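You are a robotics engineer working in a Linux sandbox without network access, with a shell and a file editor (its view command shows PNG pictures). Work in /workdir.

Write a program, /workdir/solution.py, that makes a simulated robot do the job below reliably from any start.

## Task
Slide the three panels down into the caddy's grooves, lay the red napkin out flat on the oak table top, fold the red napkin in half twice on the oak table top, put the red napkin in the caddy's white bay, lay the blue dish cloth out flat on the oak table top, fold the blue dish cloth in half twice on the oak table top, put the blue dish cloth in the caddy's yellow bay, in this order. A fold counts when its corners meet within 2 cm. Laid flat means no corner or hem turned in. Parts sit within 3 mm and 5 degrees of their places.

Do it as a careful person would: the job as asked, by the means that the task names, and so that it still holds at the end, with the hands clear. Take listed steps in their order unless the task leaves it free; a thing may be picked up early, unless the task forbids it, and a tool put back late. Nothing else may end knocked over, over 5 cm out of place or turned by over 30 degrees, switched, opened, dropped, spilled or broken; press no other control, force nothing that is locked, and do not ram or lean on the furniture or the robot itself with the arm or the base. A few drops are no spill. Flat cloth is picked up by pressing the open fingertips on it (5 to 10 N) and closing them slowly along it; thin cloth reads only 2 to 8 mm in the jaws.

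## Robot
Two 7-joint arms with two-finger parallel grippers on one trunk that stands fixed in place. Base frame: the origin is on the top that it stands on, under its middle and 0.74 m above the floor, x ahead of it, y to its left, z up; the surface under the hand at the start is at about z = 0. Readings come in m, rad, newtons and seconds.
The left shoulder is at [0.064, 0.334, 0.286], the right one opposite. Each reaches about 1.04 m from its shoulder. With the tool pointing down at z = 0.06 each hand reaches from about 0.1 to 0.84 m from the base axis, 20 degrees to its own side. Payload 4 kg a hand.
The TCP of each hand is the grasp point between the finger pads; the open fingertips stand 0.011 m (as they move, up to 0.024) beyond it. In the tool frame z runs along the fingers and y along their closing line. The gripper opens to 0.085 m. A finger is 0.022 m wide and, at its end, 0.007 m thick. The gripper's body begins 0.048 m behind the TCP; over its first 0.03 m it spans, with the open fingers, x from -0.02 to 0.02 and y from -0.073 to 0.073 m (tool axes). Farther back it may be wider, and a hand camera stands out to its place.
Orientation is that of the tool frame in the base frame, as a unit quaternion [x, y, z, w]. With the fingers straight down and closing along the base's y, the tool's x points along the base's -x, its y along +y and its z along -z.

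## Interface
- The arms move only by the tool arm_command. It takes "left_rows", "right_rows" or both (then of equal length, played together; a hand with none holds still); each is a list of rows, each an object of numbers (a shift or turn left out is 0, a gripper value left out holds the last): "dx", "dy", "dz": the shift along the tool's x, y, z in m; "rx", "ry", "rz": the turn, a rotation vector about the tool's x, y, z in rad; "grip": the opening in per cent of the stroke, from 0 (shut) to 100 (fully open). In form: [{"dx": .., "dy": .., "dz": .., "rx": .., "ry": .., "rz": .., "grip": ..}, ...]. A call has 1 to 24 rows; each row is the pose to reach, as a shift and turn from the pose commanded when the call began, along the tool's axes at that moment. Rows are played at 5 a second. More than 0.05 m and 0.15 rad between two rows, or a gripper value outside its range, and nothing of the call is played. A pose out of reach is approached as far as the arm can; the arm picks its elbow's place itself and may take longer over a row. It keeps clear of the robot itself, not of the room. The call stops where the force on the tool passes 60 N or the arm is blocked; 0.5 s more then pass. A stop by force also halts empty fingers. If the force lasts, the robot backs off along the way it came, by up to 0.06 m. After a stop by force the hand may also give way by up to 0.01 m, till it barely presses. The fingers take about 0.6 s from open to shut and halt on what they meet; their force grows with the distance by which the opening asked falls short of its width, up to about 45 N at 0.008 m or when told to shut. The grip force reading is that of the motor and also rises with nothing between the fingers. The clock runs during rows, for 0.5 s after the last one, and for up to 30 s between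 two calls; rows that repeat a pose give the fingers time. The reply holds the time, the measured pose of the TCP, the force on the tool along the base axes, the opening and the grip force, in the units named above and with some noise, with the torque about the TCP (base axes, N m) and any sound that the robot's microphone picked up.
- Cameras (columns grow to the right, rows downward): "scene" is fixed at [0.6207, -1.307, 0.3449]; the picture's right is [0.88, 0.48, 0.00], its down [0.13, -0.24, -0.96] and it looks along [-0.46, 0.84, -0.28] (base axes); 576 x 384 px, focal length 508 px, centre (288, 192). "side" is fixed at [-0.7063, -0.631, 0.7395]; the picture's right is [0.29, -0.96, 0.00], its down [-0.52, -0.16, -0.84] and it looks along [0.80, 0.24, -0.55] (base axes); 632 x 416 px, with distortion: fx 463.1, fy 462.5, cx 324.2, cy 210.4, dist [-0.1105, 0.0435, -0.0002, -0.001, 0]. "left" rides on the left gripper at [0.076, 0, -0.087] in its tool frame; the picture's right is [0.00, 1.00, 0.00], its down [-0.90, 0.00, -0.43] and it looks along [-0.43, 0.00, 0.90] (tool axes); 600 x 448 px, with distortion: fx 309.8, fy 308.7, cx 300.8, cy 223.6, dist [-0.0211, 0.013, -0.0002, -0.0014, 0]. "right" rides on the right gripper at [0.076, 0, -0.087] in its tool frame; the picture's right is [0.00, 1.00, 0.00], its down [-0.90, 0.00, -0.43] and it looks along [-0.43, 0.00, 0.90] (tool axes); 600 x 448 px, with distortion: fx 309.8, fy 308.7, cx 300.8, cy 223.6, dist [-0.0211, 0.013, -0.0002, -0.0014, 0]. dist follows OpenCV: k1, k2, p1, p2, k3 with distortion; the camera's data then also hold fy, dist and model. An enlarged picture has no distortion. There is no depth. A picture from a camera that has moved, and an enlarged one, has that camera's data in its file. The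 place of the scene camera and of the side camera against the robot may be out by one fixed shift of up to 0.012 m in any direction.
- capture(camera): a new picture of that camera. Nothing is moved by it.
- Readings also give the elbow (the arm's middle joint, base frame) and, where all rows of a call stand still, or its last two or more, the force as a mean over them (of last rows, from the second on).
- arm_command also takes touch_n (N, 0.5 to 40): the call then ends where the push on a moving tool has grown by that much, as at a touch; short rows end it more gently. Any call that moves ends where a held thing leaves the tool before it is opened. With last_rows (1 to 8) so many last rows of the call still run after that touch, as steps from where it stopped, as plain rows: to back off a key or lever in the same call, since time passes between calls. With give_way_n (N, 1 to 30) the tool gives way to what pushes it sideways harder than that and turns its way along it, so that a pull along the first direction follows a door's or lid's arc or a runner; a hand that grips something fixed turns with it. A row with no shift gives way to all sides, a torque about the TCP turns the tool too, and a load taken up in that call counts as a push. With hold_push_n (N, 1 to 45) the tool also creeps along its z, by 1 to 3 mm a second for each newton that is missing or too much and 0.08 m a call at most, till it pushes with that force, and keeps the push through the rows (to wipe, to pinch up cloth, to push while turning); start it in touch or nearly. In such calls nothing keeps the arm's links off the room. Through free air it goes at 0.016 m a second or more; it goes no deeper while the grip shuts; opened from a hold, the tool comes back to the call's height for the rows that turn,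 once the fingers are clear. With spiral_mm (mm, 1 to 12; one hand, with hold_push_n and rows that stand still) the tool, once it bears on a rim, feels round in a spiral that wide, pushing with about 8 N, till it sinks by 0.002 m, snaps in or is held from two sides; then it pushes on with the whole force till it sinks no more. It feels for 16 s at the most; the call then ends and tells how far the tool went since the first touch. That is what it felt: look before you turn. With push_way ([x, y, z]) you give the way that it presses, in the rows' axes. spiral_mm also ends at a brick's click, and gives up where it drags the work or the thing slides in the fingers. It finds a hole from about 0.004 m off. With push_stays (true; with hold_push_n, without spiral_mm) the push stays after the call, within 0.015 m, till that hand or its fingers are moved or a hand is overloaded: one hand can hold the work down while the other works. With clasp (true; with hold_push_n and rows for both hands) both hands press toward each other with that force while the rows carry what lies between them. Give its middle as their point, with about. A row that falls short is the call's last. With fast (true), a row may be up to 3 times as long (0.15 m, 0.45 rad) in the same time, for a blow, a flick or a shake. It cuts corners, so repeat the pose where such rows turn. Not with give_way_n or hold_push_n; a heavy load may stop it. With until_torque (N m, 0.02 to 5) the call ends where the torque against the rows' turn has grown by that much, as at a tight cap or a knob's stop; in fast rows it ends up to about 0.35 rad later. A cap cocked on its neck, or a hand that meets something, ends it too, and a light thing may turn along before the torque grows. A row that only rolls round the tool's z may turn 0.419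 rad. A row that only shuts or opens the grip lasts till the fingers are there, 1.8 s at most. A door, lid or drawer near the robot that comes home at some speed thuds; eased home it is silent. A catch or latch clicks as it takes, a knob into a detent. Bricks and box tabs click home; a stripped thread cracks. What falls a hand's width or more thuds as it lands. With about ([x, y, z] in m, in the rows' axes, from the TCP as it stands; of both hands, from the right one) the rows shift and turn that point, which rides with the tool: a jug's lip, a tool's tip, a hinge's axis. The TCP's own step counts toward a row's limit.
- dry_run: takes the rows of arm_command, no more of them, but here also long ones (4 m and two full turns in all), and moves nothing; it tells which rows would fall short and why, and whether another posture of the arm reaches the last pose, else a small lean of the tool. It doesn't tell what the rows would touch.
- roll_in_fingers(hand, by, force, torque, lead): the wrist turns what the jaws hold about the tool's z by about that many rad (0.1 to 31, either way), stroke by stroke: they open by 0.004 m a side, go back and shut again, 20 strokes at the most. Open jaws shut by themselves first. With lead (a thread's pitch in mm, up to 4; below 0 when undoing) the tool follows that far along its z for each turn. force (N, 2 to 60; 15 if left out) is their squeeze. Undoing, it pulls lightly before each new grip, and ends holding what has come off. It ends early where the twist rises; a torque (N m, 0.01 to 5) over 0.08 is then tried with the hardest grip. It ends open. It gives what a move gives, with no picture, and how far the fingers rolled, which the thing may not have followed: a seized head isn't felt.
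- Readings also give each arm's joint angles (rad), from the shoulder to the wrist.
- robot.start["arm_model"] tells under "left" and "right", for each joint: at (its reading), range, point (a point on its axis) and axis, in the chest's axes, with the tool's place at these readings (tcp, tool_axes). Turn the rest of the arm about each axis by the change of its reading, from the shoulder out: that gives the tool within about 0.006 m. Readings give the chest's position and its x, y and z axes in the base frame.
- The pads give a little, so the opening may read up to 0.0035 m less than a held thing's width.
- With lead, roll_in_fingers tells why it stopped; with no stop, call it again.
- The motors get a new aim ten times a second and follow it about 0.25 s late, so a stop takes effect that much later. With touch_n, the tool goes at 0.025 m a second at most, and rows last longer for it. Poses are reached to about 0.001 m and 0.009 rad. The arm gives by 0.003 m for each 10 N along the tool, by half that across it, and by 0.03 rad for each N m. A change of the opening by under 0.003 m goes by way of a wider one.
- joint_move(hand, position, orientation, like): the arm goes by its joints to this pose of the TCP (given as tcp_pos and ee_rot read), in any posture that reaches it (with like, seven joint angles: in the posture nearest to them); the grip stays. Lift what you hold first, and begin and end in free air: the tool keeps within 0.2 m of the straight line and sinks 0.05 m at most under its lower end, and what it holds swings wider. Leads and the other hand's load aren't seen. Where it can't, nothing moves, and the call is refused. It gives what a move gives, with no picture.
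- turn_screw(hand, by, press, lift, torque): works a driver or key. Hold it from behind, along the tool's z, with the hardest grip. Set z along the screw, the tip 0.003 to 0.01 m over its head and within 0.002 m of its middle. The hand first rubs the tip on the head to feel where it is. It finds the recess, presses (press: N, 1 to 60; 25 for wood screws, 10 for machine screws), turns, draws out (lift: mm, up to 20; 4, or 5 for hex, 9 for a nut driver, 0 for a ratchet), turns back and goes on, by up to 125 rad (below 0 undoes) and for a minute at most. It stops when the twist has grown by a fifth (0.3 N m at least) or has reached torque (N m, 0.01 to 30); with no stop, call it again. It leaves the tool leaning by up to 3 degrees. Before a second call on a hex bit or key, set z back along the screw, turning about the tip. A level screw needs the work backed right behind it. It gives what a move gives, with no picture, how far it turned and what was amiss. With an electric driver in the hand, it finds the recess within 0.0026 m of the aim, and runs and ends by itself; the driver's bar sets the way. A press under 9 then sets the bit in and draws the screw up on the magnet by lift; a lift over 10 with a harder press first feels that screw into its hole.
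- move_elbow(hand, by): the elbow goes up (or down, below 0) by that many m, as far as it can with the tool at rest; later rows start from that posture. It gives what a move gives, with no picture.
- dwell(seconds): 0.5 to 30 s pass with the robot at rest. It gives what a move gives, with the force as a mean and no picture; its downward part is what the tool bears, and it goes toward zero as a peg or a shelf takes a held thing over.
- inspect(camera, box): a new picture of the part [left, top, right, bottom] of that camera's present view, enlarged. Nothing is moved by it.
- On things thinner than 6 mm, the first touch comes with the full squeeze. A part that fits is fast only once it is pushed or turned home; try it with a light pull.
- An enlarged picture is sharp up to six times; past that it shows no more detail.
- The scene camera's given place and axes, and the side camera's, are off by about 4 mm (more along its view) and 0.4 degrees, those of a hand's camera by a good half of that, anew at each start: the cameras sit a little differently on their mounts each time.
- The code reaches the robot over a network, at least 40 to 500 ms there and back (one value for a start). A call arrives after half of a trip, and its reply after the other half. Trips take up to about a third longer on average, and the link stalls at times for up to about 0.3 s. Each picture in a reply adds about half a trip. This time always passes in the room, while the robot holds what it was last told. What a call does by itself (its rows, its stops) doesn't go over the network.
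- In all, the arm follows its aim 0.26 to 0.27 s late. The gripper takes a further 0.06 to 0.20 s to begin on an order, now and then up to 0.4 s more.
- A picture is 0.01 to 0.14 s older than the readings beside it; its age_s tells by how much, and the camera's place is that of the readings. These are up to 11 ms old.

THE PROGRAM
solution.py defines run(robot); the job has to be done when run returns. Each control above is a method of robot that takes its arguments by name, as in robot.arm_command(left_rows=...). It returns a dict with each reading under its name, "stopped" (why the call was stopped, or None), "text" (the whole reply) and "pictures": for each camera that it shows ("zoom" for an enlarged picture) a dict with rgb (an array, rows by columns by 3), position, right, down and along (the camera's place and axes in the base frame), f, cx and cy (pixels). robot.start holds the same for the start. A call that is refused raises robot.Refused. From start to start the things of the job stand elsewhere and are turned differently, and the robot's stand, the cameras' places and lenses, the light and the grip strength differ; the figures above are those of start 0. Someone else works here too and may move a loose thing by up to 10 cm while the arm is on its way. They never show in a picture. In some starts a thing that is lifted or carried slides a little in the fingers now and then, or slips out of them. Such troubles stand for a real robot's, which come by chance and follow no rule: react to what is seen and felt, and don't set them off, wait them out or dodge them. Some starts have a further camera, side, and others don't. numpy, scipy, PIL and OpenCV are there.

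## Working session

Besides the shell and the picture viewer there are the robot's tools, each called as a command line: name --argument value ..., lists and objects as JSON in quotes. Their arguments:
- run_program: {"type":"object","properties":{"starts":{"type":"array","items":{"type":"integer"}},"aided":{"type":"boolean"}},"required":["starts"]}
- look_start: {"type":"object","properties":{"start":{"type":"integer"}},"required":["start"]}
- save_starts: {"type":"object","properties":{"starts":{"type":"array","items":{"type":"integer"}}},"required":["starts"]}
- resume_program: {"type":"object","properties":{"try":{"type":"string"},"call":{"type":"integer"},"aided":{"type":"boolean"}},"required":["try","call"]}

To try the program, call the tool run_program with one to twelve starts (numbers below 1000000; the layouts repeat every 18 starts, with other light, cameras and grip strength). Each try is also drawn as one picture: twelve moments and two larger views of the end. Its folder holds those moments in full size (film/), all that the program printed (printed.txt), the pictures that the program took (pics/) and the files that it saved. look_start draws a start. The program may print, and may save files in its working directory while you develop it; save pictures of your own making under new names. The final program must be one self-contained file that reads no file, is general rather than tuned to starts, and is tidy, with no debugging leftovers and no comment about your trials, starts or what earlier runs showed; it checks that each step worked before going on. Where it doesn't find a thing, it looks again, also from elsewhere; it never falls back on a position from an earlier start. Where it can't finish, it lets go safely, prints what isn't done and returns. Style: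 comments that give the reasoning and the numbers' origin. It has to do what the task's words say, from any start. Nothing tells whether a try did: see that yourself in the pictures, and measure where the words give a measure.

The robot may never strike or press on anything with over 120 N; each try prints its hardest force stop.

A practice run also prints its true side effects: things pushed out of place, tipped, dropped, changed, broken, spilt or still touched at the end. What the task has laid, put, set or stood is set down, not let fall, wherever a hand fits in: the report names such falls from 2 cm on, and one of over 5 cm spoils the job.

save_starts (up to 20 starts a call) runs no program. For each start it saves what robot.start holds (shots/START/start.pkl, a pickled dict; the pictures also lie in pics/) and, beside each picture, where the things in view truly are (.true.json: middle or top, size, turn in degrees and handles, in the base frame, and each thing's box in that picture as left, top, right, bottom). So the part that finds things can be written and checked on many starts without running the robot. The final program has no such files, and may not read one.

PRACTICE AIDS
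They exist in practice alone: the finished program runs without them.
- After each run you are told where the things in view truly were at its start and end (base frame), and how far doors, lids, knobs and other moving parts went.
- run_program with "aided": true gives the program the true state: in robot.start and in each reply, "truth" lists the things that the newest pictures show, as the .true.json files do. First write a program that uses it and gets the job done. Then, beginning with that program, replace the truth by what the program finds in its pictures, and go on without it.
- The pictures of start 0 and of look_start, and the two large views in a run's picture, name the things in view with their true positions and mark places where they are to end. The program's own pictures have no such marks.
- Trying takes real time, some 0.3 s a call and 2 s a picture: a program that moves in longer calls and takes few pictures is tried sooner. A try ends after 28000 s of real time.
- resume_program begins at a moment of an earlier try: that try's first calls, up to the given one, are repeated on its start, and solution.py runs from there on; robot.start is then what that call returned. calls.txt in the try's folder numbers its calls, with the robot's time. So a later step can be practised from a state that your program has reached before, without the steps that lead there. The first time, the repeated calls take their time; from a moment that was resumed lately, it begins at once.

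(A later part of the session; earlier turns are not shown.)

```bash
cd /workdir && cat src/e_cloth.py | tail -n +251; cat dev/exp14.py; cat dev/hooks.py
```

```text
            reach = min(2 * missing + 0.026, 0.086)
            steps = [(gap, 0.002) for gap in np.linspace(0.012, reach - 0.006, int(reach / 0.006) - 2)] + [(reach - 0.006, 0.0)]
        else:
            reach = min(missing + 0.052, 0.09)
            first = reach - missing - 0.012
            steps = [(gap, 0.0005) for gap in np.linspace(first, min(first + missing, 0.083), int(missing / 0.004) + 2)]
        pin, plans = corner + (reach + 0.0035) * inward, []      # a fingertip's middle is 3.5 mm from its pad
        for hand in HANDS:
            for yaw in yaws_for(hand, pin, inward):
                way = [fingertips(pin - (gap / 2 + 0.0035) * inward, (gap / 2 + 0.007) * high / (gap + 0.007), yaw,
                                  high / (gap + 0.007) * inward, gap) for gap, high in steps]
                now = self.arms.pose(hand)
                if all(reachable(hand, pose) for pose in way):
                    plans.append((abs(yaw - now.yaw) + 10 * norm(now.p[:2] - pin) - 10 * SIDE[hand] * (pin - WORK)[1], hand, way))
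        if not plans:
            raise Trouble('the corner is out of reach')
        _, hand, way = min(plans, key=lambda plan: plan[0])
        self.hover({hand: way[0]})
        self.touch_down({hand: way[0]})
        rise = self.arms.pose(hand).p[2] - way[0].p[2]
        self.arms.move({hand: [pose.but(rise=rise) for pose in way[:1] + way + way[-1:] * 2]}, hold_push_n=5)
        self.arms.move({hand: [self.arms.pose(hand).but(rise=rise) for rise in (0.01, 0.055)]}, step=0.03)

    def flatten(self, cloth):
        """One step toward flat. The corners that were held end tucked under; flipped, they curl up and can be ironed out."""
        quad, strokes, self.strokes = cloth.quad(), self.strokes, []
        if strokes and quad is not None and cloth.area > 0.8 * CLOTH ** 2 and len(turned_in(quad)):
            DEV['tag'] = strokes[0]  #DEV
            for i in turned_in(quad):
                self.iron(quad.corners[i], quad.inward[i], quad.missing[i], strokes[0])
            self.strokes = strokes[1:]
            return
        wide = quad is not None and cloth.area > 0.85 * CLOTH ** 2
        self.stalls = 0 if wide or cloth.area > self.widest + 0.004 else self.stalls + 1
        self.widest = cloth.area if wide else max(self.widest, cloth.area)
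        if norm(cloth.centre - WORK) > 0.2 or self.stalls % 3 == 2:
            DEV['tag'] = 'drag'  #DEV
            self.drag_out(cloth)
        else:
            DEV['tag'] = 'flip' if wide else 'spread'  #DEV
            self.spread(cloth, wide)
            self.strokes = ['plough', 'draw'] * wide

    # Folding

    @staticmethod
    def plan_fold(quad, line, insets, ways):
        """Both hands on the fold line, that far in from its two ends, and their path: (grips, lifts, lays, way) or None."""
        line, breadth, length = quad.axis(line)
        top, offsets = length / 2 + 0.025, {1: breadth / 2 - insets[0], -1: breadth / 2 - insets[1]}
        splay = max(0.0, 0.46 - 3.5 * sum(offsets.values()))      # close together, the wrists must lean apart
        plans = []
        for end in (1, -1):      # the end that the left hand takes
            out = {h: end * SIDE[h] * line for h in HANDS}
            arm = {h: offsets[end * SIDE[h]] * out[h] for h in HANDS}
            for yaws in product(*(yaws_for(h, quad.centre + arm[h], perp(line), splay * out[h]) for h in HANDS)):
                yaw = dict(zip(HANDS, yaws))

                def hands(centre, z, turn=0.0, lean=UPRIGHT, gap=None):
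                    return {h: fingertips(centre + turned(arm[h], turn), z, yaw[h] + turn, splay * turned(out[h], turn) + lean, gap) for h in HANDS}
                grips = hands(quad.centre, 0, gap=PINCH)
                for way, spin in product(ways if clearance(grips) > 0.012 else [], (1, -1)):
                    turn = wrap(heading(way) - heading(spin * perp(line)))
                    start = WORK - 0.13 * way
                    lifts = [hands(quad.centre + f * (start - quad.centre), top, f * turn) for f in np.linspace(0, 1, 7)]
                    lays = [hands(start + x * way, z, turn, lean * way) for x, z, lean in ((0.01, top - 0.03, 0), (0.14, 0.019, 0.5), (0.17, 0.013, 0.5))]
                    stages = [grips] + lifts[::3] + lays
                    if abs(turn) < 2 and all(reachable(h, stage[h]) for stage in stages for h in HANDS):
                        room = min(map(clearance, stages))
                        margin = min(ease(h, stage[h]) for stage in stages for h in HANDS)
                        plans += [(min(room, 0.04) + min(margin, 0.06) - 0.015 * abs(turn), grips, lifts, lays, way, room, margin, turn)] * int(room > 0.012)
        return max(plans, key=lambda plan: plan[0])[1:] if plans else None

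    def fold(self, cloth, line, insets=(0.022, 0.022), in_turn=False):
        """Lifts the cloth by its fold line, so that the halves hang even, and lays it down trailing."""
        # The first fold is laid away from the robot, from where the second is within reach of both hands.
        ways = [direction(k * np.pi / 8) for k in range(16 if self.folds else 1)]
        plan = self.plan_fold(cloth.quad(), line, insets, ways)
        if plan is None:
            self.folds = -1
            return self.spread(cloth, False)
        grips, lifts, lays, way, room, margin, turn = plan
        draw(cloth, [(g.p[:2], perp(direction(g.yaw)), PINCH) for g in grips.values()], 'r%.0f e%.0f t%.0f w%.0f' % (1e3 * room, 1e3 * margin, np.degrees(turn), np.degrees(heading(way))))  #DEV
        self.hover(grips)
        if in_turn:
            first = max(HANDS, key=lambda hand: grips[hand].p[:2] @ line)
            self.arms.move({h: grips[h].but(rise=0.011 if h == first else 0.007) for h in HANDS}, step=0.02)
            self.pinch({first: grips[first]}, steps=8)
            self.arms.move({first: self.arms.pose(first).but(rise=0.025)}, step=0.01)
            peek(self.arms, at(cloth.centre, 0.03), 0.12, 'ztent')  #DEV
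            self.pinch({OTHER[first]: grips[OTHER[first]]}, steps=8)
        else:
            self.pinch(grips, steps=8)
        self.arms.move({h: [stage[h] for stage in lifts] for h in HANDS}, step=0.03)
        state(self.arms, 'lifted'); peek(self.arms, (self.arms.pose('left').p + self.arms.pose('right').p) / 2 - [0, 0, 0.09], 0.16, 'zhang')  #DEV
        self.arms.move({h: [stage[h] for stage in lays] for h in HANDS}, step=0.02)
        # Opened a little, the rear finger tips the pinched ridge forward on its way out.
        self.arms.move({h: [pose.but(gap=0.013), pose.but(gap=0.021), pose.but(shift=0.035 * way, rise=0.03),
                            pose.but(shift=0.035 * way, z=CRUISE, lean=lifts[-1][h].lean)] for h, pose in lays[-1].items()}, step=0.02)
        self.spines = [turned(spine, turn) for spine in self.spines[:self.folds]] + [way]

    # Putting away

    def put_away(self, cloth):
        """Scoops up the side with the two folded edges, which keeps all four layers in register, and lays it in the bay."""
        arms, quad, gap, lean = self.arms, cloth.quad(), 0.046, 0.42
        side, length, _ = quad.axis(self.spines[0])
        spot = quad.centre + (length / 2 + 0.006 - gap / 2) * side      # the outer finger starts on the oak
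        hang = length - gap + 0.006

        def bay_pose(x, z, gap=None):
            """Across the caddy and away from the arm's base, with the wrist tipped that way."""
            caddy = self.panels.caddy
            way = -perp(direction(wrap(caddy.yaw, np.pi)))
            yaw = np.pi / 2 + wrap(grip.yaw + heading(way) - heading(side) - np.pi / 2)
            return fingertips(caddy.bay(self.colour) + x * way, FLOOR + z, yaw, lean * way, gap)

        # The grip from which the hand comes to stand in the bay with its camera away from the robot.
        yaws = yaws_for('right', spot, side)
        if not yaws:
            raise Trouble('the folded cloth is out of reach')
        grip = fingertips(spot, 0, min(yaws, key=lambda yaw: abs(wrap(yaw + np.pi / 2 - heading(side)))), gap=gap)
        draw(cloth, [(spot, side, gap)])  #DEV
        self.hover({'right': grip})
        self.pinch({'right': grip}, -side, 8)
        arms.move({'right': arms.pose('right').but(z=0.26)}, step=0.025)
        peek(arms, arms.pose('right').p - [0, 0, 0.09], 0.13, 'zcarry')  #DEV
        arms.travel({'right': bay_pose(-0.06, 0.22)})
        arms.move({'right': [bay_pose(-0.06, 0.22)] * 2})
        picture = arms.picture('right')
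        show(picture, 'zhover', True); say('hover', self.panels.caddy.edge_points(picture, 4)[3])  #DEV
        if self.panels.caddy.edge_points(picture, 4)[3] < 0.3:
            self.panels.look_at_caddy()
            arms.travel({'right': bay_pose(-0.06, 0.22)})
        self.place = self.panels.caddy.bay(self.colour)
        end = hang - length / 2 + 0.005
        arms.move({'right': [bay_pose(-0.068, hang + 0.025), bay_pose(-0.068, hang + 0.003), bay_pose(end - 0.015, 0.02), bay_pose(end, 0.014)]}, step=0.015)
        state(arms, 'in bay')  #DEV
        arms.move({'right': [bay_pose(end, 0.014).but(gap=gap) for gap in (0.015, 0.028, 0.028)] + [bay_pose(end + 0.022, 0.04), bay_pose(end + 0.022, 0.15)]}, step=0.02)

    def is_put_away(self):
        """True if all the dye lies inside the bay, in a patch of the folded cloth's size."""
        caddy, bay = self.panels.caddy, self.panels.caddy.bay(self.colour)
        picture = self.arms.look_down('right', bay, 0.5, np.pi / 2)
        view = TopView(picture, bay, 0.2, FLOOR + 0.005)
        dye = opened(view.redrawn(dye_mask(picture['rgb'], picture['oak'], self.colour)), 2)
        cv2.imwrite(keep(picture, self.colour + 'bay'), view.rgb[:, :, ::-1])  #DEV
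        if dye.sum() * view.scale ** 2 < 0.008:
            return False
        points = view.place(np.argwhere(dye)[:, ::-1]) - bay
        extent = max(np.abs(points @ caddy.along).max(), np.abs(points @ perp(caddy.along)).max())
        sides = cv2.minAreaRect(points.astype(np.float32))[1]
        say('BAY extent %.0f sides %.0f %.0f' % (1e3 * extent, 1e3 * sides[0], 1e3 * sides[1]), 'middle', f3(points.mean(0)))  #DEV
        return True

    def advance(self):
        """Looks, and takes the step that is due. Each fold counts only if the one before was seen to be neat."""
        if self.place is not WORK and self.is_put_away():
            return True
        cloth = self.look()
        folds = self.neat_folds(cloth)
        self.folds = folds if folds is not None and folds <= self.folds + 1 else -1
        report(cloth, self)  #DEV
        if self.folds < 0:
            self.flatten(cloth)
        elif self.folds == 0:
            DEV['tag'] = 'fold1'  #DEV
            self.fold(cloth, cloth.stripes())
        elif self.folds == 1:
            DEV['tag'] = 'fold2'  #DEV
            self.fold(cloth, self.spines[0])
        else:
            self.put_away(cloth)
        return False

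    def neat_folds(self, cloth):
        return neat_folds(cloth)

    def run(self):
        upset = False
        for _ in range(80):
            try:
                if upset:
                    self.free_hands()
                upset = False
                if self.advance():
                    return
            except Trouble as trouble:
                say('TROUBLE', trouble); state(self.arms)  #DEV
                upset = True
        raise GiveUp('it has not come to lie in its bay, neatly folded')

class Job(ClothJob):
    def neat_folds(self, cloth):
        q = cloth.quad()
        if self.folds == 1 and cloth.area < 0.027 and q is not None: return 2
        if q is None: return None
        if cloth.area > 0.068 and q.missing.max() < 0.04 and q.sides.min() > 0.255 and q.bulge < 0.008: return 0
        if self.folds >= 0 and 0.034 < cloth.area < 0.043 and q.sides.max() > 0.26 and np.sort(q.sides)[1] < 0.155: return 1
    def flatten(self, cloth):
        if time.time() - DEV['t0'] > LIMIT: raise GiveUp('time')
        wide = cloth.area > 0.064
        self.stalls = 0 if wide or cloth.area > self.widest + 0.004 else self.stalls + 1
        self.widest = max(self.widest, cloth.area) if not wide else 0
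        if norm(cloth.centre - WORK) > 0.2 or self.stalls % 3 == 2: DEV['tag'] = 'drag'; self.drag_out(cloth)
        else: DEV['tag'] = 'spread'; self.spread(cloth, False)
    def fold(self, cloth, line):
        v = self.variant
        if self.folds == 0: return ClothJob.fold(self, cloth, line if v in 'AB' else perp(line))
        DEV['tag'] = 'fold2' + v
        ClothJob.fold(self, cloth, line, {'A': (0.022, 0.022), 'B': (0.018, 0.032), 'C': (0.018, 0.032), 'D': (0.044, 0.022)}[v], v in 'BC')
LIMIT = 1750
def run(robot):
    a = Arms(robot); panels = PanelJob(a); k = start_id(robot)
    panels.run(); say('PANELS DONE')
    for i, colour in enumerate(('red', 'blue')):
        job = Job(a, panels, colour); job.variant = 'ABCD'[(k + 2 * i) % 4]
        try: job.run()
        except GiveUp as g: print(colour, g)
    a.park()

import time, pickle, traceback
LOG = open('log.txt', 'w'); DEV = dict(n=0, k=0, t0=time.time(), truth=None, clock=0)
def f3(v): return np.round(np.asarray(v, float), 3).tolist()
def say(*a): print('#%d t=%.0f' % (DEV['n'], DEV['clock']), *a, file=LOG, flush=True)
def dev_call(arms, control, r):
    DEV['n'] += 1; DEV['clock'] = arms.reading['clock']
    if r.get('truth'): DEV['truth'] = r['truth']
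    extra = [l for l in r['text'].splitlines() if not l.startswith(('clock', 'left_', 'right_', 'chest', 'left joints', 'right joints', 'taken', 'truth')) and 'as much as was asked' not in l and 'of its own' not in l and 'stops so far' not in l]
    if extra: say([e[:200] for e in extra])
def state(arms, txt=''):
    say(txt, 'real=%.0f' % (time.time() - DEV['t0']), ' | '.join('%s %s w%.4f F%s j%.1f' % (h[0], f3(arms.pose(h).p), arms.width(h), np.round(arms.force(h), 1).tolist(), arms.reading[h + '_joint angles'][2]) for h in HANDS))
def keep(pic, name, raw=True):
    DEV['k'] += 1
    if raw:
        q = dict(pic); q['rgb'] = cv2.imencode('.png', pic['rgb'])[1]; q['truth'] = DEV['truth']
        pickle.dump(q, open('p%03d_%s.pkl' % (DEV['k'], name), 'wb'))
    return 'x%03d_%s.jpg' % (DEV['k'], name)
def show(pic, name, raw=False):
    cv2.imwrite(keep(pic, name, raw), pic['rgb'][:, :, ::-1])
def draw(cl, marks=(), txt=''):
    im = cl.view.rgb.copy(); px = lambda p: tuple(np.round(cl.view.pixel(p)).astype(int).tolist())
    if cl.area:
        for t in cl.tips(): cv2.putText(im, '%.1f' % t.quality, px(t.p - 0.012 * t.inward), 0, 0.4, (0, 255, 0), 1)
        q = cl.quad()
        if q is not None:
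            for c, m in zip(q.corners, q.missing):
                cv2.circle(im, px(c), 2, (255, 255, 0), -1); cv2.putText(im, '%.0f' % (1000 * m), px(c + 0.03 * unit(cl.centre - c)), 0, 0.5, (255, 255, 0), 1)
            txt = ' '.join('%.0f' % (1000 * s) for s in q.sides) + ' b%.0f ' % (1000 * q.bulge) + txt
        for p, d, w in marks:
            for sgn in (1, -1):
                f = p + sgn * d * w / 2
                cv2.line(im, px(f - 0.011 * perp(d)), px(f + 0.011 * perp(d)), (0, 255, 255), 2)
    cv2.putText(im, 'A%.0f %s' % (cl.area * 1e4, txt), (5, im.shape[0] - 10), 0, 0.7, (255, 255, 255), 2)
    cv2.imwrite(cl.name, im[:, :, ::-1])
def start_id(robot):
    T = [(0.3864, -0.5839), (0.3881, -0.4924), (0.4156, -0.6272), (0.4261, -0.46), (0.4894, -0.5042), (0.4327, -0.4873), (0.4948, -0.5669), (0.4672, -0.5176), (0.4114, -0.6301), (0.4568, -0.5859), (0.4342, -0.589), (0.4111, -0.4734), (0.4644, -0.5921), (0.4607, -0.6277), (0.4963, -0.5318), (0.4828, -0.577), (0.3738, -0.4907), (0.4478, -0.5532)]
    return int(np.argmin(np.linalg.norm(np.array(T) - robot.start['right_tcp_pos'][:2], axis=1)))
def peek(arms, P3, half, name, cam='scene'):
    pic = arms.robot.start['pictures'].get(cam)
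    if cam in HANDS:
        p, R = arms.frame(cam)
        pic = dict(position=p + R @ CAMERA, right=R @ [0, 1, 0], down=R @ [-0.903, 0, -0.43], along=R @ [-0.43, 0, 0.903], f=309.8, cx=300.8, cy=223.6, rgb=np.zeros((448, 600)))
    u, v = project(pic, P3); r = pic['f'] * half / norm(np.asarray(P3) - pic['position']); H, Wd = pic['rgb'].shape[:2]
    box = [np.clip(u - r, 0, Wd - 20), np.clip(v - 0.75 * r, 0, H - 20), np.clip(u + r, 20, Wd), np.clip(v + 0.75 * r, 20, H)]
    z = arms.picture(cam, box)
    if cam in HANDS: z = dict(rgb=z['rgb'][::-1, ::-1])
    show(z, name)
def true_panel(arms, tag, xy=None):
    arms.call('capture', camera='scene'); p, R = arms.frame('right'); p = p if xy is None else at(xy, 0.04)
    T = [t for t in DEV['truth'] or [] if t['name'] == 'caddy panel']; C = [t for t in DEV['truth'] or [] if t['name'] == 'linen caddy']
    if not T: return say(tag, 'no truth')
    t = min(T, key=lambda t: norm(np.array(t['centre']) - p)); u = direction(arms.pose('right').yaw); d = np.array(t['centre']) - p
    say('TRUE', tag, 'along %.1f across %.1f dz %.1f' % (1e3 * d[:2] @ u, 1e3 * d[:2] @ perp(u), 1e3 * d[2]), t['yaw'], t['tilt'], t['foot_top_z'], C and (C[0]['centre'][:2], C[0]['yaw']))
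def dev_carry(job): pass
def dev_fallen(job, pictures, middle, axes, share, grips):
    ims = []; g = min(grips, key=lambda g: g[0]) if grips else None
    for pic in pictures:
        im = pic['rgb'].copy(); C = project(pic, middle + PANEL_CORNERS @ axes.T)
        cv2.polylines(im, [cv2.convexHull(C.astype(np.int32))], True, (255, 0, 255), 1)
        if g is not None:
            for u in project(pic, g[2].p + gripper_points(g[2].gap)[:40] @ g[2].R.T): cv2.circle(im, tuple(u.astype(int).tolist()), 1, (0, 255, 255), -1)
        ims.append(im)
    show(dict(rgb=np.hstack(ims)), 'fallen')
    T = [t for t in DEV['truth'] or [] if t['name'] == 'caddy panel']; t = min(T, key=lambda t: norm(t['centre'] - middle), default=None)
    say('FALLEN', f3(middle), 'normal', np.round(axes[:, 1], 2), 'up', np.round(axes[:, 2], 2), 'share %.2f' % share, 'cost', g and (round(g[0], 2), round(g[1], 4), g[3], g[4]), 'true', t and (t['centre'], t['tilt']))
def report(cl, job):
    q = cl.quad(); mm = lambda v: ' '.join('%.0f' % (1000 * g) for g in v)
    say('RESULT', cl.name[1:-4], 'folds', job.folds, 'A%.0f' % (cl.area * 1e4), '' if q is None else 's %s m %s b %s g%.0f' % (mm(q.sides), mm(q.missing), mm(q.blunt), 1e3 * q.bulge))
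```

```bash
cd /workdir && cat src/b_see.py; cat dev/cl.sh; cat dev/grid.py; cat dev/lib.py; cat dev/mock.py; cat dev/pre.txt
```

```text
# ---------------------------------------------------------------------------------------------
# Pictures
# ---------------------------------------------------------------------------------------------

def project(picture, points):
    """Base-frame points to pixels, with (0, 0) at the middle of the first pixel."""
    rays = np.asarray(points, float) - picture['position']
    depth = np.maximum(rays @ picture['along'], 1e-3)
    x, y = rays @ picture['right'] / depth, rays @ picture['down'] / depth
    if picture.get('dist') is not None:
        k1, k2, p1, p2, k3 = picture['dist']
        r2 = np.minimum(x * x + y * y, 3.0)
        gain = 1 + r2 * (k1 + r2 * (k2 + r2 * k3))
        x, y = x * gain + 2 * p1 * x * y + p2 * (r2 + 2 * x * x), y * gain + p1 * (r2 + 2 * y * y) + 2 * p2 * x * y
    return np.stack([picture['cx'] + picture['f'] * x, picture['cy'] + picture.get('fy', picture['f']) * y], -1) - 0.5


def disc(radius):
    return cv2.getStructuringElement(cv2.MORPH_ELLIPSE, (2 * radius + 1, 2 * radius + 1))


def opened(mask, radius):
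    return cv2.morphologyEx(mask.astype(np.uint8), cv2.MORPH_OPEN, disc(radius))


class TopView:
    """A picture redrawn as a true-to-scale map of a level plane: up is +x, left is +y."""

    def __init__(self, picture, centre, half, z=0.002, scale=0.001):
        self.centre, self.scale, self.size = np.array(centre[:2], float), scale, int(2 * half / scale)
        rows, columns = np.mgrid[:self.size, :self.size]
        xy = self.place(np.stack([columns, rows], -1))
        uv = project(picture, np.dstack([xy, np.full(rows.shape, z)])).astype(np.float32)
        height, width = picture['rgb'].shape[:2]
        self.seen = (uv[..., 0] > 1) & (uv[..., 0] < width - 2) & (uv[..., 1] > 1) & (uv[..., 1] < height - 2)
        self.uv, self.rgb = uv, cv2.remap(picture['rgb'], uv, None, cv2.INTER_LINEAR)

    def redrawn(self, mask):
        return cv2.remap(mask.astype(np.uint8), self.uv, None, cv2.INTER_NEAREST)

    def place(self, pixel):
        return self.centre - (np.asarray(pixel, float)[..., ::-1] - (self.size - 1) / 2) * self.scale

    def pixel(self, place):
        return ((self.centre - np.asarray(place)[..., :2]) / self.scale + (self.size - 1) / 2)[..., ::-1]

    def sample(self, image, place):
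        uv = np.clip(np.round(self.pixel(place)).astype(int), 0, self.size - 1)
        return image[uv[..., 1], uv[..., 0]]


def tints(rgb, oak=(0, 0, 1)):
    """log(R/G), log(G/B) and brightness. Taken against the oak's, they are free of light and colour cast."""
    smooth = cv2.GaussianBlur(rgb.astype(np.float32), (0, 0), 0.8) + 4
    return (np.log(smooth[..., 0] / smooth[..., 1]) - oak[0], np.log(smooth[..., 1] / smooth[..., 2]) - oak[1],
            smooth.mean(2) / oak[2])


def oak_tints(rgb, seen=True):
    rg, gb, light = tints(rgb)
    oak = seen & (gb > 0.36) & (gb < 1.0) & (rg > 0.12) & (rg < 0.75)
    return [np.median(v[oak]) for v in (rg, gb, light)] if oak.sum() > 200 else [0.43, 0.6, 110]


def dye_mask(rgb, oak, colour):
    rg, gb, _ = tints(rgb, oak)
    return ((rg - gb > 0.45) & (rg > 0.15)) if colour == 'red' else ((gb < -0.65) & (rg < -0.4))


class Tip:
    """A point of a cloth's outline. Quality, 0 to 1, tells how much it looks like a true corner."""

    def __init__(self, p, inward, quality):
        self.p, self.inward, self.quality = p, inward, quality


class Quad:
    """Four straight lines fitted to an outline, and how the outline departs from them."""

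    def __init__(self, outline):
        box = cv2.boxPoints(cv2.minAreaRect((outline * 1000).astype(np.float32))).astype(float) / 1000
        box = box[np.argsort([heading(p - box.mean(0)) for p in box])]
        normals, offsets, self.bulge = [], [], 0.0
        for a, b in zip(box, np.roll(box, -1, 0)):
            u, length = unit(b - a), norm(b - a)
            along, depth = (outline - a) @ u, (outline - a) @ perp(u)
            side = (np.abs(along / length - 0.5) < 0.35) & (depth < 0.4 * min(norm(box[1] - box[0]), norm(box[2] - box[1])))
            if side.sum() < 10:
                raise ValueError('not four-sided')
            along, depth = along[side], depth[side]
            weight = np.ones(len(along))
            for _ in range(8):      # reweighting lets a turned-in corner drop out of the fit
                slope, level = np.polyfit(along, depth, 1, w=weight)
                error = depth - level - slope * along
                weight = 1 / (1 + (error / 0.003) ** 2)
            self.bulge = max(self.bulge, np.abs(error[np.abs(along / length - 0.5) < 0.22]).max(initial=0))
            normals.append(perp(unit(u + slope * perp(u))))
            offsets.append(normals[-1] @ (a + level * perp(u)))
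        self.corners = np.array([np.linalg.solve([normals[i - 1], normals[i]], [offsets[i - 1], offsets[i]]) for i in range(4)])
        self.inward = np.array([unit(normals[i - 1] + normals[i]) for i in range(4)])
        self.skew = max(abs(normals[i - 1] @ normals[i]) for i in range(4))
        # How far the cloth stops short of each corner, measured along the diagonal.
        depths = [(outline - c) @ d for c, d in zip(self.corners, self.inward)]
        self.missing = np.array([depth.min() for depth in depths])
        # The width of each corner's last 3 mm: 6 mm and some blur for a right angle, far more for a turned-in one.
        self.blunt = np.array([np.ptp(outline[depth < depth.min() + 0.003] @ perp(d)) for depth, d in zip(depths, self.inward)])
        self.edges = np.roll(self.corners, -1, 0) - self.corners
        self.sides = np.linalg.norm(self.edges, axis=1)
        self.centre = self.corners.mean(0)

    def axis(self, way):
        """The quad's axis nearest to `way`, with its extent along and across that axis."""
        axes = [(self.edges[i] - self.edges[i + 2]) / 2 for i in range(2)]
        along, across = sorted(axes, key=lambda a: -abs(unit(a) @ way))
        return unit(along) * np.sign(along @ way), norm(along), norm(across)


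class Cloth:
    """The red or the blue cloth, with its white stripes, as it lies in a top view. Area 0: not seen."""

    def __init__(self, view, colour):
        self.view, self.area = view, 0.0
        oak = oak_tints(view.rgb, view.seen)
        _, gb, light = tints(view.rgb, oak)
        dyed = opened(dye_mask(view.rgb, oak, colour) & view.seen, 1)
        # White counts only within a stripe's width (18 mm) of the dye.
        near = cv2.dilate(opened(dyed, 2), disc(round(0.018 / view.scale))) > 0
        white = near & view.seen & (gb < -0.22) & (light > 0.45)
        both = cv2.morphologyEx((dyed | white).astype(np.uint8), cv2.MORPH_CLOSE, disc(1))
        both = cv2.morphologyEx(both, cv2.MORPH_OPEN, np.ones((2, 2), np.uint8), anchor=(0, 0)) | dyed
        contours = cv2.findContours(both, cv2.RETR_EXTERNAL, cv2.CHAIN_APPROX_NONE)[0]
        contour = max(contours, key=cv2.contourArea, default=None)
        if contour is None or cv2.contourArea(contour) * view.scale ** 2 < 0.002:
            return
        self.mask = cv2.drawContours(np.zeros_like(both), [contour], -1, 1, -1)
        self.white = white & (dyed == 0) & (self.mask > 0)
        self.area = self.mask.sum() * view.scale ** 2
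        self.depth = cv2.distanceTransform(self.mask, cv2.DIST_L2, 5) * view.scale
        self.cut_off = bool((np.pad(cv2.dilate(self.mask, disc(2)), 1, 'edge') > 0)[~np.pad(view.seen, 1)].any())
        self.points = view.place(np.argwhere(self.mask[::4, ::4])[:, ::-1] * 4)
        self.centre = self.points.mean(0)
        ring = view.place(np.vstack([contour[:, 0], contour[:1, 0]]))
        run = np.r_[0, np.cumsum(np.linalg.norm(np.diff(ring, axis=0), axis=1))]
        self.outline = np.stack([np.interp(np.arange(0, run[-1], 0.001), run, ring[:, k]) for k in range(2)], 1)
        if self.bends(8).sum() < 0:
            self.outline = self.outline[::-1]      # counter-clockwise, a point each millimetre

    def bends(self, reach):
        """The outline's turning angle at each point, between chords of `reach` millimetres."""
        a, b = self.outline - np.roll(self.outline, reach, 0), np.roll(self.outline, -reach, 0) - self.outline
        return np.arctan2(a[:, 0] * b[:, 1] - a[:, 1] * b[:, 0], (a * b).sum(1))

    def creases(self):
        """0 to 1 for each pixel: the shading that a flap's edge, a pleat or a bunch leaves on the dye."""
        shade = np.log(cv2.GaussianBlur(self.view.rgb.max(2).astype(np.float32), (0, 0), 1.5) + 8)
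        slope = np.hypot(cv2.Sobel(shade, cv2.CV_32F, 1, 0), cv2.Sobel(shade, cv2.CV_32F, 0, 1)) / 8
        plain = (self.depth > 0.005) & (cv2.dilate(self.white.astype(np.uint8), disc(5)) == 0)
        return np.clip((slope - 0.006) / 0.01, 0, 1) * plain

    def stripe_normals(self):
        """For each of the points a complex number that lies across the stripe there, and is 0 away from stripes."""
        stripes = cv2.GaussianBlur(self.white.astype(np.float32), (0, 0), 3)
        slope = cv2.Sobel(stripes, cv2.CV_32F, 0, 1) + 1j * cv2.Sobel(stripes, cv2.CV_32F, 1, 0)
        return self.view.sample(slope * (self.depth > 0.008), self.points)

    def stripes(self):
        """The way the stripes run."""
        return perp(direction(np.angle((self.stripe_normals() ** 2).sum()) / 2))

    def tips(self):
        """The outline's points. A true corner is a smooth right angle with the stripes along one side."""
        middle, wide = self.bends(22), self.bends(45)
        creases = self.view.sample(self.creases(), self.points)
        slope = self.stripe_normals()
        count, taken, tips = len(wide), [], []
        for i in np.argsort(-(middle + wide)):
            if middle[i] + wide[i] < 1.2 or any(abs(wrap(i - j, count)) < 45 for j in taken):
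                continue
            p = self.outline[i]
            inward = unit(unit(self.outline[(i + 40) % count] - p) + unit(self.outline[i - 40] - p))
            distance = np.linalg.norm(self.points - p, axis=1)
            close = slope[distance < 0.11]
            # Fourth powers make both sides of a right angle alike: 1 if the stripes run along one of them.
            aligned = -np.real((close ** 4).sum() * np.exp(-4j * heading(inward))) / ((np.abs(close) ** 4).sum() + 1e-6)
            quality = np.exp(-((wide[i] - 1.5) / 0.6) ** 2 - creases[distance < 0.07].mean() / 0.15)
            taken.append(i)
            tips.append(Tip(p, inward, quality * (0.7 + 0.3 * aligned)))
        return tips

    def quad(self):
        """The fitted quad, or None if the cloth is nothing like a rectangle."""
        try:
            quad = Quad(self.outline)
        except (ValueError, np.linalg.LinAlgError):
            return None
        return quad if quad.skew < 0.35 and quad.bulge < 0.03 else None
#!/bin/bash
# cl.sh run start [lines]: compact cloth log
sed -n '/PANELS DONE/,$p' runs/$1_start$2/log.txt | grep -v '  real=\|lifted\|PANELS' | sed 's/^#[0-9]* t=//; s/RESULT //; s/; the commanded pose.*//; s/pinched real=[0-9]* l .*\] w\(0.0[0-9]*\) F.*| r .*\] w\(0.0[0-9]*\) F.*/P(\1,\2)/; s/P(0.08[0-9]*,/P(/; s/,0.08[0-9]*)/)/; s/folds /f/' | awk '/ P\(/{p=p" "$2; next}{print $0 p; p=""}' | sed 's/P(0.0/(./g; s/,0.0/,./g' | cut -c1-170 | head -${3:-40}
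"""grid.py out size run glob starts... : one row per start"""
import sys,glob,cv2,numpy as np,os
out,sz,run,pat=sys.argv[1],int(sys.argv[2]),sys.argv[3],sys.argv[4]
rows=[]
for s in sys.argv[5:]:
    fs=sorted(f for p in pat.split(',') for f in glob.glob(f'/workdir/runs/{run}_start{s}/{p}'))
    r=[]
    for f in fs:
        im=cv2.imread(f); im=cv2.resize(im,(int(sz*im.shape[1]/im.shape[0]),sz),interpolation=cv2.INTER_AREA)
        cv2.putText(im,s+':'+os.path.basename(f)[1:-4],(2,12),0,0.42,(0,255,255),1); r.append(im)
    if r: rows.append(np.hstack(r))
w=max(r.shape[1] for r in rows)
cv2.imwrite(out,np.vstack([np.pad(r,((0,0),(0,w-r.shape[1]),(0,0))) for r in rows]),[cv2.IMWRITE_JPEG_QUALITY,90])
import glob, pickle, os, sys
src = '\n\n'.join(open(f).read() for f in sorted(glob.glob('/workdir/src/*.py')))
exec(compile(src, 'src', 'exec'))
_cwd = os.getcwd(); os.chdir('/tmp'); exec(open('/workdir/dev/hooks.py').read()); os.chdir(_cwd)
def load(f):
    p = pickle.load(open(f, 'rb'))
    if p['rgb'].ndim < 3: p['rgb'] = cv2.imdecode(p['rgb'], 1)
    return p
def tile(ims, cols, out='/workdir/dev/v/a.jpg', size=None):
    if size: ims = [cv2.resize(i, (size, int(size * i.shape[0] / i.shape[1])), interpolation=cv2.INTER_AREA) for i in ims]
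    h, w = max(i.shape[0] for i in ims), max(i.shape[1] for i in ims)
    ims = [np.pad(i, ((0, h - i.shape[0]), (0, w - i.shape[1]), (0, 0))) for i in ims]
    while len(ims) % cols: ims.append(np.zeros_like(ims[0]))
    cv2.imwrite(out, np.vstack([np.hstack(ims[i:i + cols]) for i in range(0, len(ims), cols)]), [cv2.IMWRITE_JPEG_QUALITY, 90])
_load = load
def load(f):
    p = _load(f); p.setdefault('oak', oak_tints(p['rgb'])); return p
"""kinematic stand-in for the robot: mock.py start picfile... (pictures are handed out in turn for look_down)"""
import sys, os, pickle, numpy as np, cv2, importlib.util
from scipy.spatial.transform import Rotation as Rot
class Refused(Exception): pass
class Robot:
    Refused = Refused
    def __init__(s, k, pics):
        s.start = pickle.load(open(f'/workdir/shots/{k}/start.pkl', 'rb')); s.r = dict(s.start); s.pics = pics; s.i = 0
    def arm_command(s, touch_n=None, hold_push_n=None, **kw):
        if touch_n and s.r["left_tcp_pos"][2] > 0.2 and "left_rows" in kw: return dict(s.r, stopped="as much as was asked", text="")
        stopped = None; r = dict(s.r); n = 0
        for h, y0, sg in (('left', .33, 1), ('right', -.33, -1)):
            rows = kw.get(h + '_rows')
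            if not rows: continue
            assert 1 <= len(rows) <= 24; n = len(rows)
            p0 = np.array(r[h + '_tcp_pos']); R0 = Rot.from_quat(r[h + '_ee_rot']); lp, lR = p0, R0
            for row in rows:
                p = p0 + R0.apply([row.get(k, 0) for k in ('dx', 'dy', 'dz')]); R = R0 * Rot.from_rotvec([row.get(k, 0) for k in ('rx', 'ry', 'rz')])
                if np.linalg.norm(p - lp) > 0.05 or (lR.inv() * R).magnitude() > 0.15: raise Refused('step %s %s' % (np.linalg.norm(p - lp), (lR.inv() * R).magnitude()))
                if p[2] < 0.024 and touch_n: p[2] = 0.025; stopped = 'as much as was asked'
                M = R.as_matrix(); w = p - 0.3095 * M[:, 2]; d = np.linalg.norm(w - [0.06, y0, 0.286])
                if not 0.25 < d < 0.725: print('REACH', h, p.round(3), round(d, 3))
                if p[2] < 0.017: print('LOW', h, p.round(3))
                w0 = lp - 0.3095 * lR.as_matrix()[:, 2]
                dy = -(lR.inv() * R).as_rotvec()[2] - (np.arctan2(w[1] - y0, w[0] - .06) - np.arctan2(w0[1] - y0, w0[0] - .06))
                j = list(r[h + '_joint angles']); j[6] -= sg * dy; r[h + '_joint angles'] = j
                if abs(j[6]) > 3.12: print('J7', h, p.round(3), round(j[6], 2))
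                if 'grip' in row: r[h + '_gripper_width'] = max(0.002, row['grip'] * 0.00085)
                lp, lR = p, R
            r[h + '_tcp_pos'] = lp.tolist(); r[h + '_ee_rot'] = lR.as_quat().tolist()
            r[h + '_elbow'] = m.elbow(h, m.Pose.from_axes(lp, lR.as_matrix())).tolist(); r[h + '_grip_force'] = 30 * (r[h + '_gripper_width'] < 0.0025)
        r['clock'] += n / 5 + 0.8; r['stopped'] = stopped; r['text'] = ''; s.r = r
        return r
    def capture(s, camera): return dict(pictures={camera: s.start['pictures'][camera]}, text='', stopped=None)
    def inspect(s, camera, box):
        if s.i >= len(s.pics): raise KeyboardInterrupt
        f = s.pics[s.i]
        if box == [122, 0, 478, 266]: s.i += 1
        p = pickle.load(open(f, 'rb'))
        if p['rgb'].ndim < 3: p['rgb'] = cv2.imdecode(p['rgb'], 1)
        return dict(pictures=dict(zoom=p), text='', stopped=None)
os.makedirs('/tmp/mock', exist_ok=True); pics = [os.path.abspath(f) for f in sys.argv[2:]]; os.chdir('/tmp/mock'); os.system('rm -f *')
spec = importlib.util.spec_from_file_location('sol', '/workdir/solution.py'); m = importlib.util.module_from_spec(spec); spec.loader.exec_module(m)
exec(os.environ.get('PRE', ''), m.__dict__)
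try: m.run(Robot(int(sys.argv[1]), pics))
except KeyboardInterrupt: pass
print(open('log.txt').read()[-6000:])
def _r(self): self.caddy = Caddy([0.19, -0.545], 0.1); self.filled = {-1, 0, 1}; self.stand = Stand([0.08, -0.82], 0)
PanelJob.run = _r
PanelJob.look_at_caddy = lambda s: None
```

```bash
cd /workdir && bash dev/cl.sh 019 47 30; ls runs/019_start47 | head -80 | tr '\n' ' '; grep -n "TROUBLE" -A2 runs/019_start47/log.txt | head -20 | cut -c1-220
```

```text
163 009_red f-1 A241 
194 010_reddrag f-1 A439  (.024)
234 011_redspread f-1 A519 s 226 200 283 221 m 22 8 19 6 b 24 11 11 8 g12 (.026,.032)
279 012_redspread f0 A728 s 269 275 274 266 m 4 13 15 17 b 13 12 22 26 g2 (.016,.024)
306 014_redfold1 f1 A370 s 135 271 138 278 m 13 0 1 10 b 11 11 8 11 g2 (.019,.020)
350 016_redfold2D f-1 A203  (.025,.020)
372 TROUBLE a pinch missed (.029,.001)
395 UNTWIST right [-0.234, 0.489, 1.169, 1.189, -0.396, 1.539, -0.286]
400 UNTWISTED [-0.838, 0.347, 0.072, 1.155, 0.099, 1.489, -0.667]
452 028_blue f-1 A252 
482 029_bluedrag f-1 A333  (.024)
514 030_bluespread f-1 A619  (.027,.029)
553 031_bluespread f0 A751 s 280 271 267 280 m 12 11 -0 8 b 27 12 8 10 g3 (.025,.019)
585 033_bluefold1 f1 A397 s 142 282 142 275 m 7 -0 4 9 b 12 9 9 19 g2 (.021,.027)
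585 TROUBLE no way past the other arm
596 034_bluefold2B f1 A397 s 142 282 142 275 m 7 -0 4 9 b 10 10 9 19 g2
596 TROUBLE no way past the other arm
607 035_bluefold2B f1 A397 s 142 282 142 275 m 6 -1 4 9 b 11 10 10 20 g2
607 TROUBLE no way past the other arm
618 036_bluefold2B f1 A397 s 142 282 142 275 m 7 -0 4 9 b 12 8 9 18 g2
618 TROUBLE no way past the other arm
631 037_bluefold2B f1 A397 s 142 282 142 275 m 7 -0 4 9 b 9 9 10 20 g2
631 TROUBLE no way past the other arm
642 038_bluefold2B f1 A397 s 142 281 143 275 m 7 -1 4 9 b 10 8 9 18 g2
642 TROUBLE no way past the other arm
654 039_bluefold2B f1 A398 s 142 282 143 275 m 7 -0 4 9 b 11 8 9 20 g2
654 TROUBLE no way past the other arm
664 040_bluefold2B f1 A397 s 142 281 142 275 m 7 -0 4 9 b 12 10 10 19 g2
664 TROUBLE no way past the other arm
674 041_bluefold2B f1 A398 s 142 282 143 275 m 7 -0 4 9 b 14 10 10 19 g2
calls.txt film film.png log.txt p001_look.pkl p002_look.pkl p003_look.pkl p004_look.pkl p005_look.pkl p006_look.pkl p007_look.pkl p008_red.pkl p009_red.pkl p010_reddrag.pkl p011_redspread.pkl p012_redspread.pkl p014_redfold1.pkl p016_redfold2D.pkl p017_redspread.pkl p018_red.pkl p019_red.pkl p020_red.pkl p021_red.pkl p022_red.pkl p023_red.pkl p024_red.pkl p025_blue.pkl p026_blue.pkl p027_blue.pkl p028_blue.pkl p029_bluedrag.pkl p030_bluespread.pkl p031_bluespread.pkl p033_bluefold1.pkl p034_bluefold2B.pkl p035_bluefold2B.pkl p036_bluefold2B.pkl p037_bluefold2B.pkl p038_bluefold2B.pkl p039_bluefold2B.pkl p040_bluefold2B.pkl p041_bluefold2B.pkl p042_bluefold2B.pkl p043_bluefold2B.pkl p044_bluefold2B.pkl p045_bluefold2B.pkl p046_bluefold2B.pkl p047_bluefold2B.pkl p048_bluefold2B.pkl p049_bluefold2B.pkl p050_bluefold2B.pkl p051_bluefold2B.pkl p052_bluefold2B.pkl p053_bluefold2B.pkl p054_bluefold2B.pkl p055_bluefold2B.pkl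 p056_bluefold2B.pkl p057_bluefold2B.pkl p058_bluefold2B.pkl p059_bluefold2B.pkl p060_bluefold2B.pkl p061_bluefold2B.pkl p062_bluefold2B.pkl p063_bluefold2B.pkl p064_bluefold2B.pkl p065_bluefold2B.pkl p066_bluefold2B.pkl p067_bluefold2B.pkl p068_bluefold2B.pkl p069_bluefold2B.pkl p070_bluefold2B.pkl p071_bluefold2B.pkl p072_bluefold2B.pkl p073_bluefold2B.pkl p074_bluefold2B.pkl p075_bluefold2B.pkl p076_bluefold2B.pkl p077_bluefold2B.pkl p078_bluefold2B.pkl p079_bluefold2B.pkl 34:#150 t=372 TROUBLE a pinch missed
35-#150 t=372  real=829 l [0.362, 0.038, 0.026] w0.0029 F[1.9, -2.8, 7.8] j0.1 | r [0.44, -0.086, 0.026] w0.0001 F[-0.1, 3.8, 7.4] j0.5
36-#162 t=395 UNTWIST right [-0.234, 0.489, 1.169, 1.189, -0.396, 1.539, -0.286]
--
48:#242 t=585 TROUBLE no way past the other arm
49-#242 t=585  real=1303 l [0.381, 0.381, 0.299] w0.0847 F[-0.9, 0.3, -0.4] j1.5 | r [0.353, -0.0, 0.499] w0.0852 F[-0.5, -0.4, 0.1] j-0.4
50-#246 t=596 RESULT 034_bluefold2B folds 1 A397 s 142 282 142 275 m 7 -0 4 9 b 10 10 9 19 g2
51:#246 t=596 TROUBLE no way past the other arm
52-#246 t=596  real=1319 l [0.38, 0.38, 0.299] w0.0847 F[-0.4, -0.2, 0.4] j1.5 | r [0.353, 0.0, 0.5] w0.0852 F[0.8, 0.1, 0.0] j-0.3
53-#250 t=607 RESULT 035_bluefold2B folds 1 A397 s 142 282 142 275 m 6 -1 4 9 b 11 10 10 20 g2
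54:#250 t=607 TROUBLE no way past the other arm
55-#250 t=607  real=1334 l [0.38, 0.38, 0.3] w0.0847 F[0.3, -0.4, -0.9] j1.5 | r [0.353, -0.0, 0.5] w0.0852 F[-0.1, -0.4, 1.0] j-0.4
56-#254 t=618 RESULT 036_bluefold2B folds 1 A397 s 142 282 142 275 m 7 -0 4 9 b 12 8 9 18 g2
57:#254 t=618 TROUBLE no way past the other arm
58-#254 t=618  real=1349 l [0.38, 0.38, 0.3] w0.0847 F[-0.1, 0.5, -0.5] j1.5 | r [0.353, -0.001, 0.5] w0.0852 F[0.2, 0.4, -0.1] j-0.4
59-#258 t=631 RESULT 037_bluefold2B folds 1 A397 s 142 282 142 275 m 7 -0 4 9 b 9 9 10 20 g2
60:#258 t=631 TROUBLE no way past the other arm
61-#258 t=631  real=1363 l [0.379, 0.38, 0.3] w0.0847 F[-0.3, -0.2, 0.3] j1.5 | r [0.353, 0.0, 0.499] w0.0852 F[-0.6, 0.6, 0.7] j-0.4
62-#262 t=642 RESULT 038_bluefold2B folds 1 A397 s 142 281 143 275 m 7 -1 4 9 b 10 8 9 18 g2
63:#262 t=642 TROUBLE no way past the other arm
```

```bash
cd /workdir && sed -n 1,400p runs/019_start47/calls.txt | sed -n '146,170p' | cut -c1-200; python3 dev/grid.py dev/v/a.jpg 300 019 'x01[4-9]*.jpg,x02[0-1]*.jpg' 47; ls runs/019_start47/pics | sed -n '1,40p' | tr '\n' ' '
```

```text
146 355.9 s arm_command
147 360.9 s arm_command
148 361.9 s arm_command
149 363.4 s arm_command
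150 371.5 s arm_command
151 375.4 s arm_command
152 379.0 s arm_command
153 383.3 s arm_command
154 384.9 s arm_command
155 385.0 s inspect
156 386.0 s arm_command
157 386.8 s arm_command
158 386.9 s inspect
159 390.6 s arm_command
160 391.4 s arm_command
161 391.5 s inspect
162 395.2 s arm_command
163 399.6 s joint_move
164 400.4 s arm_command
165 400.5 s inspect
166 404.6 s arm_command
167 405.4 s arm_command
168 405.5 s inspect
169 409.9 s arm_command
170 410.7 s arm_command
000_left.json 000_left.png 000_right.json 000_right.png 000_scene.json 000_scene.png 000_side.json 000_side.png 005_zoom.json 005_zoom.png 011_zoom.json 011_zoom.png 015_zoom.json 015_zoom.png 018_zoom.json 018_zoom.png 022_right.json 022_right.png 030_right.json 030_right.png 041_scene.json 041_scene.png 046_zoom.json 046_zoom.png 050_right.json 050_right.png 057_right.json 057_right.png 069_scene.json 069_scene.png 074_zoom.json 074_zoom.png 077_right.json 077_right.png 085_right.json 085_right.png 096_scene.json 096_scene.png 100_zoom.json 100_zoom.png 
```

View /workdir/dev/v/a.jpg

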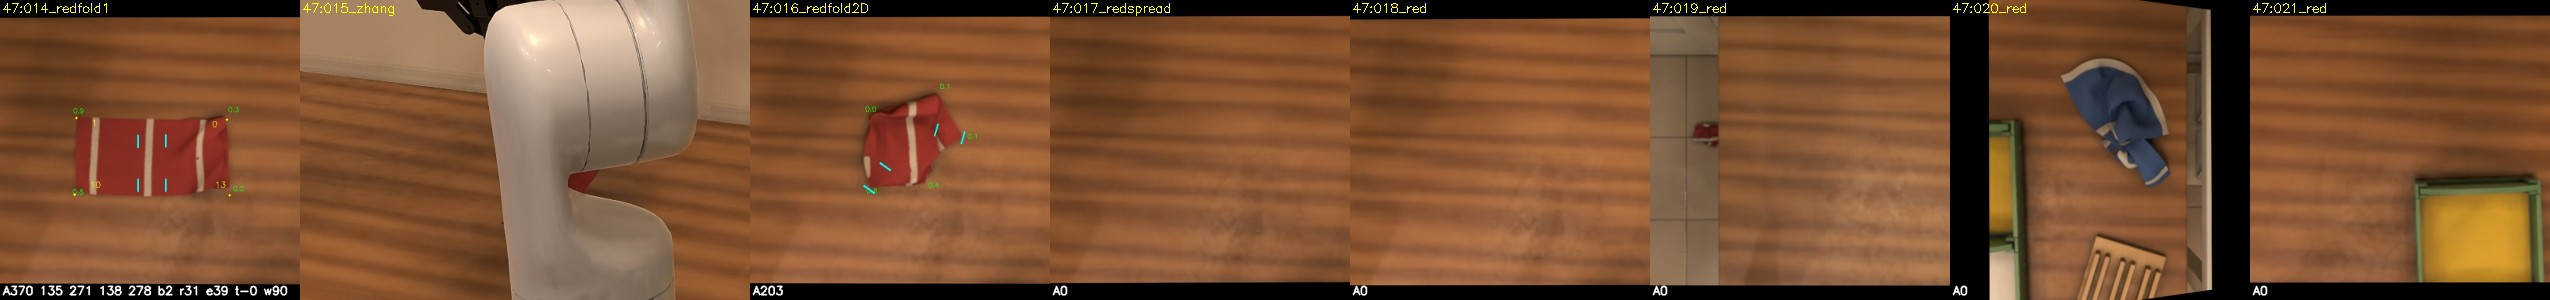

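```bash
cd /workdir && ls dev runs | tr '\n' ' ' | cut -c1-1500; echo; grep -n "T1\|T2\|T3" dev/exp*.py | cut -c1-260 | head -20; python3 -c "import mujoco" 2>&1 | tail -1
```

```text
dev: base0.py build.py cl.sh cloth0.py e_cloth_old.py exp1.py exp10.py exp11.py exp12.py exp13.py exp14.py exp2.py exp3.py exp4.py exp5.py exp6.py exp7.py exp8.py exp9.py grid.py hooks.py lib.py mock.py pl.sh pre.txt sheet.py t1.py t10.py t11.py t12.py t13.py t14.py t15.py t16.py t17.py t18.py t19.py t2.py t20.py t21.py t22.py t3.py t4.py t5.py t6.py t7.py t8.py t9.py v  runs: 002_start0 003_start0 003_start1 003_start2 003_start3 004_start0 004_start1 004_start12 004_start3 004_start7 004_start9 005_start12 006_start0 006_start1 006_start10 006_start11 006_start12 006_start13 006_start2 006_start3 006_start4 006_start5 006_start6 006_start7 007_start0 007_start1 007_start10 007_start15 007_start2 007_start3 007_start4 007_start5 007_start6 007_start7 007_start8 007_start9 008_start0 008_start1 008_start10 008_start11 008_start2 008_start3 008_start4 008_start5 008_start6 008_start7 008_start8 008_start9 009_start0 009_start1 009_start10 009_start11 009_start2 009_start3 009_start4 009_start5 009_start6 009_start7 009_start8 009_start9 010_start0 010_start1 010_start10 010_start12 010_start2 010_start3 010_start4 010_start5 010_start6 010_start7 010_start8 010_start9 011_start0 011_start1 011_start10 011_start12 011_start2 011_start3 011_start4 011_start5 011_start6 011_start7 011_start8 011_start9 012_start0 012_start1 012_start10 012_start11 012_start2 012_start3 012_start4 012_start5 012_start6 012_start7 012_start8 012_start9 013_start12 013_start13 013_start14 013_start1

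dev/exp6.py:63:    spot, closing, w, way, hang = {'T1': (c + (l2 / 2 - 0.02) * u2, u2, 0.05, u2, 0.12), 'T2': (c + (l2 / 2 - 0.032) * u2, u2, 0.045, u2, 0.11),
dev/exp6.py:64:        'T3': (c + (l2 / 2 - 0.016) * u2, u1, 0.045, u2, 0.135), 'T4': (c + l2 / 2 * u2 + l1 / 2 * u1 - 0.025 * dg, dg, 0.05, dg, 0.17), 'T5': (c, u2, 0.05, None, 0.07), 'T6': (c, dg, 0.05, None, 0.09)}[how]
dev/exp6.py:75:        lean = 0.4 * way if how != 'T3' else UPRIGHT
dev/exp6.py:78:        if how == 'T3': press_open(job, h, 0 * X, w, 0)
dev/exp6.py:116:    TV = ['T1', 'T5', 'T4', 'T2', 'T3', 'T6']
dev/exp7.py:13:    spot, closing, w, way, hang = {'T1': (c + (l2 / 2 - 0.02) * u2, u2, 0.05, u2, 0.12), 'T2': (c + (l2 / 2 - 0.032) * u2, u2, 0.045, u2, 0.11),
dev/exp7.py:14:        'T3': (c + (l2 / 2 - 0.016) * u2, u1, 0.045, u2, 0.135), 'T4': (c + l2 / 2 * u2 + l1 / 2 * u1 - 0.025 * dg, dg, 0.05, dg, 0.17), 'T5': (c, u2, 0.05, None, 0.07), 'T6': (c, dg, 0.05, None, 0.09)}[how]
dev/exp7.py:25:        lean = 0.4 * way if how != 'T3' else UPRIGHT
dev/exp7.py:28:        if how == 'T3': press_open(job, h, 0 * X, w, 0)
dev/exp7.py:127:    TV = ['T1', 'T4', 'T2', 'T3']
```

```bash
cd /workdir && for s in 46 48 56 57; do ls runs/019_start$s | grep "^x" | grep -i "fold2\|carry\|hover\|bay" | head -6 | tr '\n' ' '; echo; done; python3 dev/grid.py dev/v/a.jpg 280 019 'x*redfold2D.jpg,x*zcarry.jpg,x*zhover.jpg,x*redbay.jpg' 46 48 56 57
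```

```text
x017_redfold2D.jpg x025_redfold2D.jpg x026_zcarry.jpg x027_zhover.jpg x028_redbay.jpg 
x017_redfold2D.jpg x018_zcarry.jpg x019_zhover.jpg x020_redbay.jpg x030_bluefold2B.jpg x031_bluefold2B.jpg 
x016_redfold2D.jpg x017_zcarry.jpg x018_zhover.jpg x019_redbay.jpg x030_bluefold2B.jpg x031_bluefold2B.jpg 
x036_redfold2D.jpg 
```

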